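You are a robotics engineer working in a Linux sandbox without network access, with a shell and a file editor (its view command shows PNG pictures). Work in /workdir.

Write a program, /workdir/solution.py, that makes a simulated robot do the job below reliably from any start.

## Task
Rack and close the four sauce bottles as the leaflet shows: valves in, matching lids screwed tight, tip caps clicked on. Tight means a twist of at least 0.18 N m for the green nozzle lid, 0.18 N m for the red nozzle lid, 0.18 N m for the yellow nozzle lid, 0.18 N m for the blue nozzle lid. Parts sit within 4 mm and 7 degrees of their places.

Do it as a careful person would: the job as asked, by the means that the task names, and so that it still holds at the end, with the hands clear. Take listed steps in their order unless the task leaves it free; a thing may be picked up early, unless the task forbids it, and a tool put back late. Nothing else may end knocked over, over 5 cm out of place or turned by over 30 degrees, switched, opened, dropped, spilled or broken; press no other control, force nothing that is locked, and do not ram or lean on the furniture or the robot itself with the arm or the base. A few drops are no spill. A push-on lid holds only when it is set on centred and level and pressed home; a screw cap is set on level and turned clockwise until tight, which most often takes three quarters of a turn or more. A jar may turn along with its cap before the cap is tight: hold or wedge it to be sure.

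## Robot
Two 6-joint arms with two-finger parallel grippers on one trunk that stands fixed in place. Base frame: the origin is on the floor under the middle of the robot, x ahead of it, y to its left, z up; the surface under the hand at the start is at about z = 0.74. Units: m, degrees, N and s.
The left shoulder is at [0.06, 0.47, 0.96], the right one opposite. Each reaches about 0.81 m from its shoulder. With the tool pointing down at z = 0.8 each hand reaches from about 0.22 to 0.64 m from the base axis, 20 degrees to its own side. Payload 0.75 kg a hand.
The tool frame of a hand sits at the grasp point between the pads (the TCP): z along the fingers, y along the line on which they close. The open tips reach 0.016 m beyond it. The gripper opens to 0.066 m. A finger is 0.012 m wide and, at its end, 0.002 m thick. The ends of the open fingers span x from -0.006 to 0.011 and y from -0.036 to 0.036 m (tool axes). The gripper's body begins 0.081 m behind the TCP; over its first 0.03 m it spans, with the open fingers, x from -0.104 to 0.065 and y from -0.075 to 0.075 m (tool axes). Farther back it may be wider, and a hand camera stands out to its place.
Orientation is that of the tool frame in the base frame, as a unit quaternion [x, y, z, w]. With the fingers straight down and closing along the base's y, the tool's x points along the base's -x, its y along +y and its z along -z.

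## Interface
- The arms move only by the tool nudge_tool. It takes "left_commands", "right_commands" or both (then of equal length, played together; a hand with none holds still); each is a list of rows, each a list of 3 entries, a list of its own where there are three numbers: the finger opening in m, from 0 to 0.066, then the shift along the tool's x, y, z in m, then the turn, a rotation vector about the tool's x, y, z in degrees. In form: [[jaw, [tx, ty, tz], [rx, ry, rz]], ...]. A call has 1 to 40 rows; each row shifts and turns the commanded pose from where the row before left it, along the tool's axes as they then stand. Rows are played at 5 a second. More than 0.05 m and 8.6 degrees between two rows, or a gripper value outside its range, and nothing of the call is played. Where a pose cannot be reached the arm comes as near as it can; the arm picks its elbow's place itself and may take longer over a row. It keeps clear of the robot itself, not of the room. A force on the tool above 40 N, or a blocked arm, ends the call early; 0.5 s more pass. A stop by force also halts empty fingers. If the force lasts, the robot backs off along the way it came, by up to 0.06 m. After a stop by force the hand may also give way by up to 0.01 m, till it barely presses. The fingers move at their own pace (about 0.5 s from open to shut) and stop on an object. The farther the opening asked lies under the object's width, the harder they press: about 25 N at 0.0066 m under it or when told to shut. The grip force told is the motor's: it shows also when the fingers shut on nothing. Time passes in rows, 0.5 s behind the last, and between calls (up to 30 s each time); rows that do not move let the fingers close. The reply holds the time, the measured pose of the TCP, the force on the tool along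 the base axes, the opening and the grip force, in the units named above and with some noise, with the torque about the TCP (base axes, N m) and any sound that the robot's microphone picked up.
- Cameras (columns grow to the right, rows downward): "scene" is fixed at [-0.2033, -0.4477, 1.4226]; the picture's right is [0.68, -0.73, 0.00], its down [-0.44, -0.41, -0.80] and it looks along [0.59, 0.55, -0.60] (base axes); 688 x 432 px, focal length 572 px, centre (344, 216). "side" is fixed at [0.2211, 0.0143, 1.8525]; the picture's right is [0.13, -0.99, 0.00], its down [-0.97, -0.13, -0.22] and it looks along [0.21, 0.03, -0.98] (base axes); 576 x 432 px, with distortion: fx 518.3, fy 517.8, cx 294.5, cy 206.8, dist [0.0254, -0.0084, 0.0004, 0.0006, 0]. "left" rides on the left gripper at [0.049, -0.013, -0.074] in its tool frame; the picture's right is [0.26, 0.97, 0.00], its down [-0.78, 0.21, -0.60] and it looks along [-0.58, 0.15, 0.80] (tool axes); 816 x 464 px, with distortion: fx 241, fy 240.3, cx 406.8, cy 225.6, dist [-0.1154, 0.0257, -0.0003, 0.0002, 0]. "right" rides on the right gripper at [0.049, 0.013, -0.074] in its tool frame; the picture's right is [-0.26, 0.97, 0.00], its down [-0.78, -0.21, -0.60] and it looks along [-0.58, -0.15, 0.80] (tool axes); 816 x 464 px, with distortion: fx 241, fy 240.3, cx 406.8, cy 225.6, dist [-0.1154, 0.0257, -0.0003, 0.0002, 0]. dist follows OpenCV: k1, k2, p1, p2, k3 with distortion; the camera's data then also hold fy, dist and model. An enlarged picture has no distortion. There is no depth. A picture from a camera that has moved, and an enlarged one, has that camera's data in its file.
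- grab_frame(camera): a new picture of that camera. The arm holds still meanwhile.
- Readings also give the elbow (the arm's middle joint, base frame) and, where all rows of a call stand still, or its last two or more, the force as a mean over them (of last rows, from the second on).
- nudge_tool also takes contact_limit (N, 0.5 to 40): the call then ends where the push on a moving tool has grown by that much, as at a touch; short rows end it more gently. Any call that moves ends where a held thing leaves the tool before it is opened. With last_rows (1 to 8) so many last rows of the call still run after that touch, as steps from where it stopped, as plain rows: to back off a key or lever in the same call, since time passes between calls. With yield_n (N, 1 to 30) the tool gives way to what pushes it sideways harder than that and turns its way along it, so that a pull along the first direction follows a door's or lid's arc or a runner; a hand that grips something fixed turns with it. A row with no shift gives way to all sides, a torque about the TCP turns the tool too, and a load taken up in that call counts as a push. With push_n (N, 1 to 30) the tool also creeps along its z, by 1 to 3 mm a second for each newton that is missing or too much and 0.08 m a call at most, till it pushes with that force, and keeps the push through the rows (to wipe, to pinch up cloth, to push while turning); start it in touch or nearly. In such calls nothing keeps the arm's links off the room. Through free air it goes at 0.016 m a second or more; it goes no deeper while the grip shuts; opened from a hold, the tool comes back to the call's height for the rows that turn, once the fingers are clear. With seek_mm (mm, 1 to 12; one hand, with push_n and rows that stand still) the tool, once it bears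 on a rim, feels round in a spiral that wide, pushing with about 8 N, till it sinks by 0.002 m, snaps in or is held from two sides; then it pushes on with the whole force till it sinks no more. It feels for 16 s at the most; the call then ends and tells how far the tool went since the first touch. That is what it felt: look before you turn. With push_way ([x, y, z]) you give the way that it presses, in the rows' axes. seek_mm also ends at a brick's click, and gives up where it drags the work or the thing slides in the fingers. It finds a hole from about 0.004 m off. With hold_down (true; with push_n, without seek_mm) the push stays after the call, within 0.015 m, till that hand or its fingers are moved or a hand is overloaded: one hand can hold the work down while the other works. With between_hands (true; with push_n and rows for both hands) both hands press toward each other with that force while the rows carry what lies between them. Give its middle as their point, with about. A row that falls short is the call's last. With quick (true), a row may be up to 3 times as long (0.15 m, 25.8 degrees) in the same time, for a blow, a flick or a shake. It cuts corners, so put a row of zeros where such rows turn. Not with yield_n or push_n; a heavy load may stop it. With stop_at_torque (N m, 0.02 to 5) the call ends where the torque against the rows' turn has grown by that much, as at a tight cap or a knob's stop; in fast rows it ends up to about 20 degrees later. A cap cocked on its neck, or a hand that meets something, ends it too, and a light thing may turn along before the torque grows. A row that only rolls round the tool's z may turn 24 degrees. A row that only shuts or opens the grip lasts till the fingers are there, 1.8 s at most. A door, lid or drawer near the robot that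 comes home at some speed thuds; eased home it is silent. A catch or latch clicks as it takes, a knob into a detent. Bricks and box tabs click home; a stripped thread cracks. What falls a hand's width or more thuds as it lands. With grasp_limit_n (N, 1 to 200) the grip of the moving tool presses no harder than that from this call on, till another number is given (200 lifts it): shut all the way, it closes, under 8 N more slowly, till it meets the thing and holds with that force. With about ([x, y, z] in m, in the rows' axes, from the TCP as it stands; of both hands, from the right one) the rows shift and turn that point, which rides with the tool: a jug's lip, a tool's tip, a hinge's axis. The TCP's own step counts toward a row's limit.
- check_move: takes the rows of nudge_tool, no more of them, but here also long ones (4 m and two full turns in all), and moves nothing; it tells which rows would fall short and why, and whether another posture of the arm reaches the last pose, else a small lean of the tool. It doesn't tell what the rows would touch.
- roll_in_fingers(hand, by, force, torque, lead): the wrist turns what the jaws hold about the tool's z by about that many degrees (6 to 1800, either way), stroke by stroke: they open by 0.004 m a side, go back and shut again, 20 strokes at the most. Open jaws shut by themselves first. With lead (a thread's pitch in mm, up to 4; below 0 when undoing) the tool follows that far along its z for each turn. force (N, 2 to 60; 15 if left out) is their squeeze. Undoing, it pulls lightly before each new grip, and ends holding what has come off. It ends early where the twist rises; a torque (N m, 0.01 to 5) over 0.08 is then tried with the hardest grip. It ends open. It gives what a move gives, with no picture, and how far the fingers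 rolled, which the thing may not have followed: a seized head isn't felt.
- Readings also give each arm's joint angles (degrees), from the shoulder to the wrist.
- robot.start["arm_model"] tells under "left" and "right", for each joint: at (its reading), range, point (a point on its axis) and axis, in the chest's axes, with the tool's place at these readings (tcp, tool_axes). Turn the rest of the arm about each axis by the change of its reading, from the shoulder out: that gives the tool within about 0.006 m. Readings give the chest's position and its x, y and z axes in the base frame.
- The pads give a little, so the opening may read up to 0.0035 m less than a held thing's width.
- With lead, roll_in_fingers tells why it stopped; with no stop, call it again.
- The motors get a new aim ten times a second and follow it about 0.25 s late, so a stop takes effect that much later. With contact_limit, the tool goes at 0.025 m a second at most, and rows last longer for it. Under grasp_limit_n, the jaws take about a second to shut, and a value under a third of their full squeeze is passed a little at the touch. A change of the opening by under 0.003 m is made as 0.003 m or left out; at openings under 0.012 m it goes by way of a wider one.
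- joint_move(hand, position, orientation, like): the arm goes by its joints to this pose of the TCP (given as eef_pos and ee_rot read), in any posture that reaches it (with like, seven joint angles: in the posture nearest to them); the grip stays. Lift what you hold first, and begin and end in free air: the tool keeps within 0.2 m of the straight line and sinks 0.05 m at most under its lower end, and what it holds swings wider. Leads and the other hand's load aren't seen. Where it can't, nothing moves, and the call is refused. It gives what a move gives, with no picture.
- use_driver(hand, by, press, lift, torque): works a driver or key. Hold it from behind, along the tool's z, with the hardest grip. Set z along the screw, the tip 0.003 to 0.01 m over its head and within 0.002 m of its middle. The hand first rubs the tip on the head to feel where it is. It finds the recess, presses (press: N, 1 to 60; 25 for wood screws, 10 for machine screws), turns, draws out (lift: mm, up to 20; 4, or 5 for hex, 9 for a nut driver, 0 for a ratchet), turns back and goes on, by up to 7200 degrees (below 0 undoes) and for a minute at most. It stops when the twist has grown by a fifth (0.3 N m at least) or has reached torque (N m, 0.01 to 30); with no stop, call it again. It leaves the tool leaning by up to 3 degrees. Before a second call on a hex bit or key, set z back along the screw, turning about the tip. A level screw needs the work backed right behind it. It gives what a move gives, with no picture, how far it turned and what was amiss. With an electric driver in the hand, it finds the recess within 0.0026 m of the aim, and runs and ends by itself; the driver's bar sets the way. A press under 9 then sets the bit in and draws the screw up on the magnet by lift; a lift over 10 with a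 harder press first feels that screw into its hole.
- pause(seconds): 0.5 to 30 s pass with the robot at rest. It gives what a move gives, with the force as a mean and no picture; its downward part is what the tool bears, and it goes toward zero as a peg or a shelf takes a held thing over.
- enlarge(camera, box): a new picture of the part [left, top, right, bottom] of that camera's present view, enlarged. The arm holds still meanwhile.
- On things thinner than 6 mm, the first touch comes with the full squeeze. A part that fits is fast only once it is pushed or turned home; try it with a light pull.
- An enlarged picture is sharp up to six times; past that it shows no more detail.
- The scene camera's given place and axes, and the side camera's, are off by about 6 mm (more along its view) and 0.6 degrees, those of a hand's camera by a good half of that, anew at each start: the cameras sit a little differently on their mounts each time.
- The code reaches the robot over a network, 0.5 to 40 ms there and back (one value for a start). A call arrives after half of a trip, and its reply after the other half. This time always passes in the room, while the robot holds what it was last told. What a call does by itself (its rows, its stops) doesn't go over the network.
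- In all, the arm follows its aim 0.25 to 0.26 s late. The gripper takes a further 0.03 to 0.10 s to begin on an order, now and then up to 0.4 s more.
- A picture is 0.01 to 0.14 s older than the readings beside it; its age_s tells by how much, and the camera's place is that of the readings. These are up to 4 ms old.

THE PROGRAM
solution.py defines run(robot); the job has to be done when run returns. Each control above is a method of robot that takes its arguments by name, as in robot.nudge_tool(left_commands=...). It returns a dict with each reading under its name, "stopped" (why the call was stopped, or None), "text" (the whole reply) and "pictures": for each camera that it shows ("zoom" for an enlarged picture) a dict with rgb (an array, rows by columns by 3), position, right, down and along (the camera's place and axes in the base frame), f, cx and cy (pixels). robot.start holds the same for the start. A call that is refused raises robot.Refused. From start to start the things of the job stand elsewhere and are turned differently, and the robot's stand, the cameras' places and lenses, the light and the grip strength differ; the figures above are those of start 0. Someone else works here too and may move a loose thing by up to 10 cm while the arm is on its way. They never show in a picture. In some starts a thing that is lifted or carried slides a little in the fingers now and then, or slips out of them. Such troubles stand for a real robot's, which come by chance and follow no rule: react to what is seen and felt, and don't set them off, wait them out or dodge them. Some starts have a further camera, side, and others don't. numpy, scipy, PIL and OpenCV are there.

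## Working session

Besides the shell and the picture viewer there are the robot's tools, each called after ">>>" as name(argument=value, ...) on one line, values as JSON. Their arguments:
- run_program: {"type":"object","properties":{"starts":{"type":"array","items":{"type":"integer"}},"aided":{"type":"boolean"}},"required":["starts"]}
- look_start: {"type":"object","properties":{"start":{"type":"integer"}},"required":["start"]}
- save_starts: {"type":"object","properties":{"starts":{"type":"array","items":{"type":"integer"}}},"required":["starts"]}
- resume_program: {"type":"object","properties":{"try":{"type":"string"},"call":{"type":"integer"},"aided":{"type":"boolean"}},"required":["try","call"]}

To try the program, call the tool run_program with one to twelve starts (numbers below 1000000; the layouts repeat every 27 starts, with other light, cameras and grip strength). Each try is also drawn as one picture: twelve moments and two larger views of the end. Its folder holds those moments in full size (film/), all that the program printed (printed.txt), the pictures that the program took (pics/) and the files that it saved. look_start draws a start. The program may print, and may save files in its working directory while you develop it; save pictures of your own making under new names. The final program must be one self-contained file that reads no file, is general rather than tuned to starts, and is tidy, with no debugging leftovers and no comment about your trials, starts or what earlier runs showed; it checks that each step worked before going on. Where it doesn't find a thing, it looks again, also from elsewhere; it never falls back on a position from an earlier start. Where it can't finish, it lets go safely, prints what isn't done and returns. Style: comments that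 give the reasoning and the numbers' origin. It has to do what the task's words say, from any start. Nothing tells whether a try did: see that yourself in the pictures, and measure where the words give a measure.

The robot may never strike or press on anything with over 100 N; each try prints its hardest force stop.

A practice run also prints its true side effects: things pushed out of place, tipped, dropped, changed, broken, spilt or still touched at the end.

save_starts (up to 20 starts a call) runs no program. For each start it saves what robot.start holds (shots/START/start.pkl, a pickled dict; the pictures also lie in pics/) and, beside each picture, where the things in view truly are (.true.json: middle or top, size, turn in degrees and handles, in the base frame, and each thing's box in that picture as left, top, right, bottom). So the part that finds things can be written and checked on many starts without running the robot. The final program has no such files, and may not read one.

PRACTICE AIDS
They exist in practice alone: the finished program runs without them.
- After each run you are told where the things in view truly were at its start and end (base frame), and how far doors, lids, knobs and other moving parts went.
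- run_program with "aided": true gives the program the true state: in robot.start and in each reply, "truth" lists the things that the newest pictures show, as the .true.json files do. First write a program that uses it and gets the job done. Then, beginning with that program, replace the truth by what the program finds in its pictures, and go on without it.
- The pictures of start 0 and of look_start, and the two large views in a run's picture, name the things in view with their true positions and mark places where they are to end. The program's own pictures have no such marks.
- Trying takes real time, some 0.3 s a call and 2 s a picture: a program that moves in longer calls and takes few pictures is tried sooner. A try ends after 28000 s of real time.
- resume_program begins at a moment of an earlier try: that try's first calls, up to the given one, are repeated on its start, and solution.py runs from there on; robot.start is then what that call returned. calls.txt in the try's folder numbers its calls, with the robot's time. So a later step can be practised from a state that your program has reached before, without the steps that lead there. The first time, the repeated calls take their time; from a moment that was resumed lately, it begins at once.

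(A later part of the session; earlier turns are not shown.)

```bash
cd /workdir && ls && wc -l src/*.py exp/*.py && cat build.sh
```

```text
ba.pkl
ba.py
build.sh
dev.py
exp
fingers.pkl
lib.py
mont.py
pics
plot.py
prof_init.pkl
racks.pkl
replay.py
runs
shots
solution.py
src
start0
t1.py
t10.py
t11.py
t12.py
t13.py
t14.py
t15.py
t16.py
t17.py
t2.py
t20.py
t21.py
t22.py
t23.py
t24.py
t3.py
t4.py
t5.py
t6.py
t7.py
t8.py
t9.py
v
wide.pkl
   73 src/a_geom.py
  244 src/b_shapes.py
  225 src/c_vision.py
  254 src/d_arm.py
  159 src/e_plan.py
  230 src/f_scene.py
  120 src/g_job.py
   43 src/h_work.py
   52 exp/base.py
   82 exp/devwrap.py
   23 exp/e1.py
   10 exp/e10.py
   58 exp/e11.py
   20 exp/e12.py
   19 exp/e13.py
   27 exp/e2.py
   26 exp/e3.py
   18 exp/e4.py
   25 exp/e5.py
   23 exp/e6.py
   23 exp/e7.py
   42 exp/e8.py
   49 exp/x_ops.py
 1845 total
#!/bin/bash
cd /workdir; cat src/*.py > lib.py; cat src/*.py "$@" > solution.py
```

```bash
cd /workdir && cat src/a_geom.py src/b_shapes.py
```

```text
import copy
import functools
import itertools

import cv2
import numpy as np
from scipy.sparse import csr_matrix
from scipy.sparse.csgraph import dijkstra
from scipy.spatial import ConvexHull, KDTree
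from scipy.spatial.distance import cdist
from scipy.spatial.transform import Rotation

MM = 0.001
UP = np.array([0.0, 0.0, 1.0])
TABLE = 0.74


# ---------------------------------------------------------------- rigid poses

def turn(vector):
    """Rotation matrix of a rotation vector in radians."""
    return cv2.Rodrigues(np.asarray(vector, float))[0]


def turn_vector(matrix):
    return Rotation.from_matrix(matrix).as_rotvec()


def pose(place=(0, 0, 0), axes=None):
    out = np.eye(4)
    out[:3, 3] = place
    if axes is not None:
        out[:3, :3] = axes
    return out


def level(x, y, z=TABLE, yaw=0.0):
    """Pose of an upright thing; yaw in radians."""
    return pose((x, y, z), turn((0, 0, yaw)))


def inv(frame):
    return pose(-frame[:3, :3].T @ frame[:3, 3], frame[:3, :3].T)


def carry(frame, points):
    return np.asarray(points, float) @ frame[:3, :3].T + frame[:3, 3]


def twist(delta):
    """Pose of a shift (first three numbers) and a rotation vector (last three)."""
    return pose(delta[:3], turn(delta[3:]))


def untwist(frame):
    return np.r_[frame[:3, 3], turn_vector(frame[:3, :3])]


def unit(vector):
    return vector / (np.linalg.norm(vector, axis=-1, keepdims=True) + 1e-12)


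def lean(frame):
    """Degrees between a frame's z and the vertical."""
    return np.degrees(np.arccos(np.clip(frame[2, 2], -1, 1)))


def tool_axes(heading, tilt):
    """Tool axes with level jaws, tilted from straight down toward the heading (degrees)."""
    a, t = np.radians([heading, tilt])
    z = np.array([np.sin(t) * np.cos(a), np.sin(t) * np.sin(a), -np.cos(t)])
    y = np.array([-np.sin(a), np.cos(a), 0.0])
    return np.column_stack([np.cross(y, z), y, z])


# --------------------------------------------------------------------- shapes
# Every shape gives, in its own frame: edges(eye), the points and tangents of its edges as
# seen from eye; hides(eye, points), which points it covers; distance(points), how far
# they are from it; and corners, which enclose it.

def line_edges(a, b, step):
    a, b = np.asarray(a, float), np.asarray(b, float)
    count = max(2, int(np.linalg.norm(b - a) / step))
    share = (np.arange(count)[:, None] + 0.5) / count
    return a + share * (b - a), np.tile(unit(b - a), (count, 1))


def ring_edges(centre, radius, step):
    angle = np.linspace(0, 2 * np.pi, max(12, int(2 * np.pi * radius / step)), endpoint=False)
    c, s = np.cos(angle), np.sin(angle)
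    return np.add(centre, radius * np.c_[c, s, 0 * c]), np.c_[-s, c, 0 * c]


def loop_edges(corners, step):
    return [line_edges(a, b, step) for a, b in zip(corners, np.roll(corners, -1, axis=0))]


def join(edges):
    return np.vstack([e[0] for e in edges]), np.vstack([e[1] for e in edges])


class Round:
    """A body of revolution. profile: (radius, height) from the foot up;
    rings: the circles that show as edges; bore: one inside its mouth; all in mm."""

    def __init__(self, profile, rings, bore=None):
        self.bore = None if bore is None else np.array(bore) * MM
        self.profile = np.array(profile, float) * MM
        self.rings = np.array(rings, float) * MM
        self.radius = self.profile[:, 0].max()
        self.height = self.profile[-1, 1]
        self.corners = np.array([(r * np.cos(a), r * np.sin(a), z) for r, z in self.profile
                                 for a in np.arange(8) * np.pi / 4])

    def distance(self, points):
        flat = np.stack([np.hypot(points[:, 0], points[:, 1]), points[:, 2]], 1)
        starts, spans = self.profile[:-1], np.diff(self.profile, axis=0)
        offsets = flat[:, None] - starts
        share = np.clip((offsets * spans).sum(2) / (spans ** 2).sum(1), 0, 1)
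        wall = np.linalg.norm(offsets - share[..., None] * spans, axis=2).min(1)
        inside = flat[:, 0] < np.interp(flat[:, 1], self.profile[:, 1], self.profile[:, 0])
        return np.where(inside, np.maximum(np.maximum(flat[:, 1] - self.height, -flat[:, 1]), -wall), wall)

    def edges(self, eye, step):
        found = [ring_edges((0, 0, z), r, step) for r, z in self.rings]
        far, bearing = np.hypot(eye[0], eye[1]), np.arctan2(eye[1], eye[0])
        for (r0, z0), (r1, z1) in zip(self.profile, self.profile[1:]):
            if z1 - z0 < 1.5 * MM:
                continue
            # The outline of a cone lies where its normal is square to the line of sight.
            cosine = (r0 + (r1 - r0) / (z1 - z0) * (eye[2] - z0)) / max(far, 1e-9)
            if abs(cosine) < 1:
                for angle in (bearing - np.arccos(cosine), bearing + np.arccos(cosine)):
                    c, s = np.cos(angle), np.sin(angle)
                    found.append(line_edges((r0 * c, r0 * s, z0), (r1 * c, r1 * s, z1), step))
        points, tangents = join(found)
        seen = ~self.hides(eye, points, -0.08 * MM)
        found = [(points[seen], tangents[seen])]
        if self.bore is not None and eye[2] > self.height:
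            points, tangents = ring_edges((0, 0, self.bore[1]), self.bore[0], step)
            mouth = points + (eye - points) * (self.height - self.bore[1]) / (eye[2] - self.bore[1])
            seen = np.hypot(mouth[:, 0], mouth[:, 1]) < self.bore[0] + 1 * MM
            found.append((points[seen], tangents[seen]))
        return join(found)

    def hides(self, eye, points, margin):
        ray = eye - points
        rise = np.where(np.abs(ray[:, 2]) < 1e-9, 1e-9, ray[:, 2])
        hidden = np.zeros(len(points), bool)
        for (r0, z0), (r1, z1) in zip(self.profile, self.profile[1:]):
            if z1 - z0 < 0.2 * MM:
                continue
            ends = (np.array([[z0 - margin], [z1 + margin]]) - points[:, 2]) / rise
            first, last = np.maximum(ends.min(0), 0), np.minimum(ends.max(0), 1)
            slope = (r1 - r0) / (z1 - z0)
            radius, growth = r0 + margin + slope * (points[:, 2] - z0), slope * rise
            # Squared distance from the axis less squared radius is a parabola along the ray.
            a = (ray[:, :2] ** 2).sum(1) - growth ** 2
            b = (points[:, :2] * ray[:, :2]).sum(1) - radius * growth
            c = (points[:, :2] ** 2).sum(1) - radius ** 2
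            for t in (first, last, np.clip(-b / np.where(a > 1e-12, a, 1e-12), first, last)):
                hidden |= (first < last) & (a * t * t + 2 * b * t + c < 0)
        return hidden


class Slab:
    """A flat part: an outline (counter-clockwise), round holes (x, y, radius)
    and printed rectangles (x0, x1, y0, y1) on its top, all in mm."""

    def __init__(self, outline, height, holes=(), prints=(), walls=True):
        self.outline = np.array(outline, float) * MM
        self.height = height * MM
        self.holes = np.array(holes, float).reshape(-1, 3) * MM
        self.prints = np.array(prints, float).reshape(-1, 4) * MM
        self.walls = walls
        self.corners = np.array([(x, y, z) for x, y in self.outline for z in (0, self.height)])
        # Each outline here is a union of rectangles that straddle the line y = 0.
        spans = [(half, self.outline[np.abs(self.outline[:, 1]) >= half, 0])
                 for half in np.unique(np.abs(self.outline[:, 1]))]
        self.boxes = [(np.array([xs.min(), -half, 0]), np.array([xs.max(), half, self.height])) for half, xs in spans]

    def distance(self, points):
        beyond = [np.maximum(low - points, points - high) for low, high in self.boxes]
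        return np.min([np.linalg.norm(np.maximum(b, 0), axis=1) + np.minimum(b.max(1), 0) for b in beyond], axis=0)

    def edges(self, eye, step):
        found = []
        for z in (self.height, 0.0) if self.walls else (self.height,):
            found += loop_edges(np.c_[self.outline, np.full(len(self.outline), z)], step)
            found += [ring_edges((x, y, z), r, step) for x, y, r in self.holes]
        for x0, x1, y0, y1 in self.prints:
            corners = np.c_[[x0, x1, x1, x0], [y0, y0, y1, y1], np.full(4, self.height)]
            found += loop_edges(corners, step)
        points, tangents = join(found)
        seen = ~self.hides(eye, points, -0.1 * MM)
        return points[seen], tangents[seen]

    def covers(self, xy, margin):
        inside = np.zeros(len(xy), bool)
        for low, high in self.boxes:
            inside |= ((xy > low[:2] - margin) & (xy < high[:2] + margin)).all(1)
        for x, y, r in self.holes:
            inside &= np.hypot(xy[:, 0] - x, xy[:, 1] - y) > r - margin
        return inside

    def hides(self, eye, points, margin):
        ray = eye - points
        rise = np.where(np.abs(ray[:, 2]) < 1e-9, 1e-9, ray[:, 2])
        hidden = np.zeros(len(points), bool)
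        for z in np.array([0.02, 0.25, 0.5, 0.75, 0.98]) * self.height:
            t = (z - points[:, 2]) / rise
            hidden |= (t > 0) & (t < 1) & self.covers(points[:, :2] + t[:, None] * ray[:, :2], margin)
        return hidden


class Block:
    """A convex body given by its corners, with the lines (two ends each) that show as edges; in mm."""

    def __init__(self, corners, lines=()):
        self.corners = np.array(corners, float) * MM
        self.planes = np.unique(ConvexHull(self.corners).equations.round(7), axis=0)
        self.lines = np.array(lines, float) * MM

    def distance(self, points):
        return (points @ self.planes[:, :3].T + self.planes[:, 3]).max(1)

    def edges(self, eye, step):
        return join([line_edges(a, b, step) for a, b in self.lines])

    def hides(self, eye, points, margin):
        depth = points @ self.planes[:, :3].T + self.planes[:, 3] - margin
        rate = (eye - points) @ self.planes[:, :3].T
        t = -depth / np.where(np.abs(rate) < 1e-12, 1e-12, rate)
        enter = np.where(rate < 0, t, 0).max(1)
        leave = np.where(rate >= 0, t, 1).min(1)
        return np.maximum(enter, 0) < np.minimum(leave, 1)


# The parts' sizes in mm, measured in enlarged pictures from several sides.
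BOTTLE = Round([(27.5, 0), (27.5, 106.1), (21, 117.4), (21, 133.3), (20.1, 134)],
               [(27.5, 0), (27.5, 91.9), (27.5, 106.1), (21, 117.4), (21, 133.3), (18.5, 134)], bore=(17, 132.5))
VALVE = Round([(16, 0), (16.5, 8.9), (20.6, 8.9), (20.6, 10.9), (7, 10.9), (7, 20.9), (6, 21.9)],
              [(16, 0), (20.6, 8.9), (20.6, 10.9), (7, 10.9), (7, 20.9), (6, 21.9)])
LID = Round([(25.3, 0), (25.3, 16.8), (24.6, 17.8), (13.45, 17.8), (11.1, 27.4), (4, 41.9), (4, 51), (2.6, 52.9)],
            [(25.3, 0), (25.3, 16.8), (24.6, 17.8), (13.45, 17.8), (4, 41.9), (2.6, 52.9)])
CAP = Round([(7.95, 0), (7.95, 10.1), (7.1, 18.3), (6.3, 19)], [(7.95, 0), (7.1, 18.3)])
POST = Round([(7.9, 0), (7.9, 42.5), (4.45, 42.5), (4.45, 57.2), (2.5, 61)], [(7.9, 0), (7.9, 42.5)])

# The rack's frame: on the table midway between the posts, y along them, x away from the robot.
SLOTS = np.array([108, 36, -36, -108]) * MM
POSTS = np.array([162, -162]) * MM
BASE = Slab([(-61.6, -177.5), (41.3, -177.5), (41.3, 177.5), (-61.6, 177.5)], 9,
            prints=[(-59.3, -40.7, y - 33, y + 33) for y in SLOTS / MM], walls=False)
PLATE = Slab([(-35.9, -144), (-14.9, -144), (-14.9, -178), (14.9, -178), (14.9, -144), (35.9, -144),
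              (35.9, 144), (14.9, 144), (14.9, 178), (-14.9, 178), (-14.9, 144), (-35.9, 144)], 10,
             holes=[(0, y, 28.45) for y in SLOTS / MM] + [(0, y, 5.2) for y in POSTS / MM])

# The leaflet: an A3 card that leans back by 30 degrees on a prop, from the middle of its foot.
CARD = [(0, 210, 0), (0, -210, 0), (148.5, -210, 257), (148.5, 210, 257)]
LEAFLET = Block(CARD + [(180, 210, 0), (180, -210, 0)], [(CARD[k - 1], CARD[k]) for k in range(4)])


def finger(side, sections):
    """A piece of a shut finger from its sections (z, least x, most x, least y, most y) in the tool's frame."""
    return side, Block([(x, side * y, z) for z, x0, x1, y0, y1 in sections for x in (x0, x1) for y in (y0, y1)])


# What the fingers hide from the hand's camera: a blade and a thick root each.
FINGERS = [finger(side, sections) for side in (1, -1) for sections in (
    [(16, -1.3, 8.7, 0, 2.3), (-40, -23, 19, 6, 25)], [(-36, -24, 21, 5, 29), (-50, -30, 27, 6, 31), (-80, -30, 27, 6, 31)])]

# The fingers' outline against the table, wide open: the tip's edge, the far inner and the near outer edge.
FINGER_LINES = [[(x, side * (33 + y), z) for x, y, z in ends] for side in (1, -1) for ends in (
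    [(-0.94, 0, 16), (8.65, 0, 16)], [(-0.94, 0, 16), (-10.15, 2.57, -10)], [(8.65, 2.59, 16), (13.99, 13.92, -10)])]


class Wires:
    """Lines (two ends each, in mm) that hide nothing."""

    def __init__(self, lines):
        self.lines = np.array(lines, float) * MM
        self.corners = self.lines.reshape(-1, 3)

    edges = Block.edges


BODIES = {kind: [(shape, pose())] for kind, shape in dict(
    bottle=BOTTLE, valve=VALVE, lid=LID, cap=CAP, plate=PLATE, leaflet=LEAFLET, fingers=Wires(FINGER_LINES)).items()}
BODIES["rack"] = [(BASE, pose())] + [(POST, pose((0, y, BASE.height))) for y in POSTS]


class Thing:
    """A rigid thing and the pose at which it is believed to be."""

    def __init__(self, kind, frame, colour=None):
        self.kind, self.frame, self.colour = kind, frame, colour
        self.bodies = BODIES[kind]
        self.shape = self.bodies[0][0]
        self.round = isinstance(self.shape, Round)

    @property
    def name(self):
        return self.kind if self.colour in (None, "orange") else f"{self.colour} {self.kind}"

    @property
    def place(self):
        return self.frame[:3, 3]

    def placed(self):
        return [(shape, self.frame @ at) for shape, at in self.bodies]

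    def corners(self):
        return np.vstack([carry(at, shape.corners) for shape, at in self.placed()])


def bodies_of(things, but=()):
    return [body for thing in things if thing not in but for body in thing.placed()]
```

```bash
cd /workdir && cat src/d_arm.py
```

```text
# ----------------------------------------------------------------------- arms

HANDS = ("left", "right")
OPEN = 0.066
# Degrees by which each joint's aim must lead it before it slides, backward and forward, and
# what each N m of the arm's weight adds to that; measured by stepping the joints to and fro.
SLACK = np.radians([[-0.17, -0.32, 0, -0.2, -0.05, -0.18], [0.17, 0.1, 0.25, 0.25, 0.3, 0.18]])
SLACK_PER_NM = np.radians([[0, -0.22, -0.28, 0, -0.5, 0], [0, -0.055, -0.1, 0, -0.4, 0]])
# N m per radian by which a joint's motor answers a lead of its aim.
STIFFNESS = np.array([43, 265, 227, 10.4, 37, 10.4])
# A joint nearer than this to its goal is left alone: about 0.3 mm at the fingers.
CLOSE_ENOUGH = np.radians([0.04, 0.04, 0.05, 0.1, 0.08, 0.15])


class Trouble(Exception):
    """A step did not work; the text says what was seen."""


class Chain:
    """One arm's kinematics, from the joint axes that the robot tells at the start."""

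    def __init__(self, model, chest):
        self.real = [k for k, axis in enumerate(model["axis"]) if any(axis)]
        self.home = np.radians(model["at"])[self.real]
        self.limits = np.radians(model["range"])[self.real]
        self.axes = unit(np.array(model["axis"], float)[self.real])
        self.points = np.array(model["point"])[self.real] + chest
        self.tool = pose(np.add(model["tcp"], chest), Rotation.from_matrix(np.array(model["tool_axes"]).T).as_matrix())
        self.shoulder = self.points[1]

    def links(self, joints):
        """The tool's pose and each joint's point and axis at these joint angles."""
        moved, points, axes = np.eye(4), [], []
        for point, axis, angle in zip(self.points, self.axes, joints - self.home):
            points.append(moved[:3, :3] @ point + moved[:3, 3])
            axes.append(moved[:3, :3] @ axis)
            axes_turn = turn(axis * angle)
            moved = moved @ pose(point - axes_turn @ point, axes_turn)
        return moved @ self.tool, np.array(points), np.array(axes)

    def jacobian(self, joints):
        tool, points, axes = self.links(joints)
        return tool, np.hstack([np.cross(axes, tool[:3, 3] - points), axes]).T

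    def solve(self, goal, joints):
        """Joint angles near the given ones that reach the goal, and the distance left."""
        joints = np.array(joints, float)
        for _ in range(40):
            tool, slopes = self.jacobian(joints)
            miss = np.r_[goal[:3, 3] - tool[:3, 3], turn_vector(goal[:3, :3] @ tool[:3, :3].T)]
            if np.abs(miss).max() < 1e-5:
                break
            step = np.linalg.solve(slopes.T @ slopes + 1e-5 * np.eye(6), slopes.T @ miss)
            joints = np.clip(joints + step * min(1, 0.4 / np.abs(step).max()), *self.limits.T)
        return joints, np.abs(miss).max()

    def weight(self, joints):
        """Torque of the arm's own weight on each joint, for three masses of about 0.8 kg."""
        tool, points, axes = self.links(joints)
        masses = np.array([(points[1] + points[2]) / 2, (points[2] + points[4]) / 2, (points[4] + tool[:3, 3]) / 2])
        levers = np.cross(masses[None] - points[:, None], -8 * UP)
        return np.einsum("jmk,jk,jm->j", levers, axes, np.arange(6)[:, None] < [2, 3, 6])


def between(a, b, share):
    return pose(a[:3, 3] + share * (b[:3, 3] - a[:3, 3]),
                turn(share * turn_vector(b[:3, :3] @ a[:3, :3].T)) @ a[:3, :3])


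def apart(a, b):
    """Metres and degrees between two poses."""
    return np.linalg.norm(b[:3, 3] - a[:3, 3]), np.degrees(np.linalg.norm(turn_vector(b[:3, :3] @ a[:3, :3].T)))


def eased(rows):
    """Shares of a move that would take so many rows at full speed, starting and ending gently."""
    count = int(np.ceil(rows + 1.5))
    speeds = np.minimum(np.minimum(np.arange(count) + 1, np.arange(count)[::-1] + 0.5) / 2.2, 1)
    while speeds.sum() / speeds.max() < rows:
        speeds = np.insert(speeds, speeds.argmax(), speeds.max())
    return np.cumsum(speeds) / speeds.sum()


def spaced(corners, step=0.035, degrees=7.0):
    """One pose for each row along straight legs through the corners."""
    poses = []
    for a, b in zip(corners, corners[1:]):
        length, angle = apart(a, b)
        poses += [between(a, b, share) for share in eased(max(length / step, angle / degrees))]
    return poses


class Arm:
    """An arm as it truly stands. Its readings are corrected by a fitted error model, and its
    aim leads each joint by the slack that friction leaves."""

    def __init__(self, robot, hand):
        self.robot, self.hand = robot, hand
        self.side = 1 if hand == "left" else -1
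        self.chain = Chain(robot.start["arm_model"][hand], np.array(robot.start["chest position"]))
        # Joint offsets, sag of each joint per N m, and shift and turn of the arm's foot.
        self.error = np.zeros(18)
        self.bias = np.zeros(6)
        self.jaw, self.load, self.heard = OPEN, 0.0, ""
        # The thing in the fingers and its pose in the tool's frame.
        self.held = self.in_hand = None
        self.read(robot.start)
        self.aim = self.joints.copy()
        self.picture = View(robot.start["pictures"][hand])
        self.told_mounts = [inv(self.chain.links(self.joints)[0]) @ self.picture.told]
        self.mount = self.told_mounts[0]

    def read(self, reply):
        told = pose(reply[self.hand + "_eef_pos"], Rotation.from_quat(reply[self.hand + "_ee_rot"]).as_matrix())
        # The pose is told more finely than the joint angles are.
        self.angles = list(reply[self.hand + "_joint angles"])
        self.joints = self.chain.solve(told, np.radians(self.angles)[self.chain.real])[0]
        self.width = reply[self.hand + "_width"]
        self.squeeze = reply[self.hand + "_gripper_force"]
        self.force = np.array(reply.get(self.hand + "_mean force", reply[self.hand + "_contact_force"]))
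        self.moment = np.array(reply[self.hand + "_moment"])

    def foot(self, error):
        return pose(self.chain.shoulder) @ twist(error[12:]) @ pose(-self.chain.shoulder)

    def tool_at(self, joints, error=None, weight=None):
        error = self.error if error is None else error
        weight = self.chain.weight(joints) if weight is None else weight
        return self.foot(error) @ self.chain.links(joints + error[:6] + error[6:12] * weight)[0]

    @property
    def tool(self):
        return self.tool_at(self.joints)

    def joints_for(self, goal, near):
        """The readings at which the tool truly stands at the goal."""
        offsets = self.error[:6] + self.error[6:12] * self.chain.weight(near)
        true, miss = self.chain.solve(inv(self.foot(self.error)) @ goal, near + offsets)
        if miss > 3 * MM:
            raise Trouble(f"the {self.hand} arm cannot reach {goal[:3, 3].round(3)}")
        return true - self.error[:6] - self.error[6:12] * self.chain.weight(true - offsets)

    def aims(self, poses, push=(0, 0, 0), torque=(0, 0, 0)):
        """Joint aims that lead the tool through the poses while it bears its load and
        exerts a force and a torque."""
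        self.origin = last = self.joints
        aims = []
        for goal in poses:
            joints = self.joints_for(goal, last)
            slack = SLACK + SLACK_PER_NM * self.chain.weight(joints) + self.bias
            way = np.sign(joints - last) * (np.abs(joints - last) > CLOSE_ENOUGH)
            # A joint that is to stand still is aimed at the middle of its slack.
            last = np.where(way, joints, last)
            wrench = np.r_[np.add(push, self.load * UP), torque]
            aims.append(last + slack.mean(0) + way * (slack[1] - slack[0]) / 2
                        + self.chain.jacobian(joints)[1].T @ wrench / STIFFNESS)
            self.way, self.goal = way, last
        return aims

    def learn(self):
        """After a move through free air, lead the joints that fell short by a little more."""
        moved = (np.abs(self.goal - self.origin) > np.radians(0.15)) & (self.way != 0)
        self.bias = 0.95 * self.bias + 0.4 * moved * np.clip(self.goal - self.joints, -0.01, 0.01)

    def rows(self, aims):
        """Rows of nudge_tool for these joint aims, split where one would be too long."""
        rows = []
        for aim in aims:
            a, b = self.chain.links(self.aim)[0], self.chain.links(aim)[0]
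            length, angle = apart(a, b)
            count = int(max(length / 0.0495, angle / 8.5)) + 1
            for k in range(count):
                step = untwist(inv(between(a, b, k / count)) @ between(a, b, (k + 1) / count))
                rows.append([float(self.jaw), step[:3].tolist(), np.degrees(step[3:]).tolist()])
            self.aim = aim
        return rows

    def anchor(self):
        """Tell the arm its aim outright: at the start and after a stop it is not known."""
        slack = SLACK + SLACK_PER_NM * self.chain.weight(self.joints)
        self.aim = self.joints + slack.mean(0) + self.chain.jacobian(self.joints)[1][2] * self.load / STIFFNESS
        goal = self.chain.links(self.aim)[0]
        self.read(self.robot.joint_move(hand=self.hand, position=goal[:3, 3].tolist(), like=self.angles,
                                        orientation=Rotation.from_matrix(goal[:3, :3]).as_quat().tolist()))

    def move(self, *corners, step=0.04, degrees=7.5):
        """Go through free air along straight legs."""
        play({self: self.aims(spaced([self.tool, *corners], step, degrees))})
        self.learn()

    def settle(self, goal, point=(0, 0, 0), across=0.7 * MM, upright=1.2 * MM):
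        """Go to a near goal and correct until the point (tool axes) stands there."""
        for _ in range(5):
            miss = carry(self.tool, point) - carry(goal, point)
            if np.hypot(*miss[:2]) < across and abs(miss[2]) < upright and apart(self.tool, goal)[1] < 1:
                break
            self.move(goal, step=0.015)

    def grip(self, jaw, **options):
        self.jaw = jaw
        play({self: []}, **options)

    def view(self, box=None):
        """A picture of the hand's camera, or of a box in it, placed by the arm's true pose."""
        if box is None:
            picture = self.robot.grab_frame(camera=self.hand)["pictures"][self.hand]
        else:
            picture = self.robot.enlarge(camera=self.hand, box=box)["pictures"]["zoom"]
        view = View(picture, gains=self.picture.gains)
        # The camera's told place is fresher and finer than the last move's readings.
        self.told_mounts.append(inv(self.chain.links(self.joints)[0]) @ view.told)
        first = self.told_mounts[0]
        usual = first @ twist(np.median([untwist(inv(first) @ m) for m in self.told_mounts], axis=0))
        self.joints = view.joints = self.chain.solve(view.told @ inv(usual), self.joints)[0]
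        view.arm, view.width = self, self.width
        self.place_view(view)
        return view

    def place_view(self, view):
        tool = self.tool_at(view.joints)
        view.eye = tool @ self.mount
        view.blockers = [(block, tool @ pose((0, side * view.width / 2, 0))) for side, block in FINGERS]

    def zoom(self, points):
        """An enlarged picture that holds these points with some room around them."""
        self.picture.eye = self.tool @ self.mount
        uv = np.clip(self.picture.project(points), 0, self.picture.size)
        size = self.picture.size
        # Past six times an enlarged picture shows no more detail.
        half = size / 2 * min(1, max(1 / 6, ((np.ptp(uv, axis=0) + 16) / size).max()))
        middle = np.clip((uv.min(0) + uv.max(0)) / 2, half, size - half)
        return self.view([int(v) for v in np.r_[middle - half, middle + half]])


def play(aims, still=1, **options):
    """Play joint aims on one arm or on both together. Each moving row shakes the arm a
    little, so still rows follow."""
    rows = {arm: arm.rows(path) for arm, path in aims.items()}
    count = max(len(r) for r in rows.values()) + still
    for arm, own in rows.items():
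        own += [[float(arm.jaw), [0, 0, 0], [0, 0, 0]]] * (count - len(own))
    robot = next(iter(aims)).robot
    for first in range(0, count, 40):
        reply = robot.nudge_tool(**{arm.hand + "_commands": own[first:first + 40] for arm, own in rows.items()},
                                 **options)
        for arm in aims:
            arm.read(reply)
            arm.heard += reply["text"]
        if reply["stopped"]:
            for arm in aims:
                arm.anchor()
            raise Trouble(f"a move was stopped: {reply['stopped']}")
```

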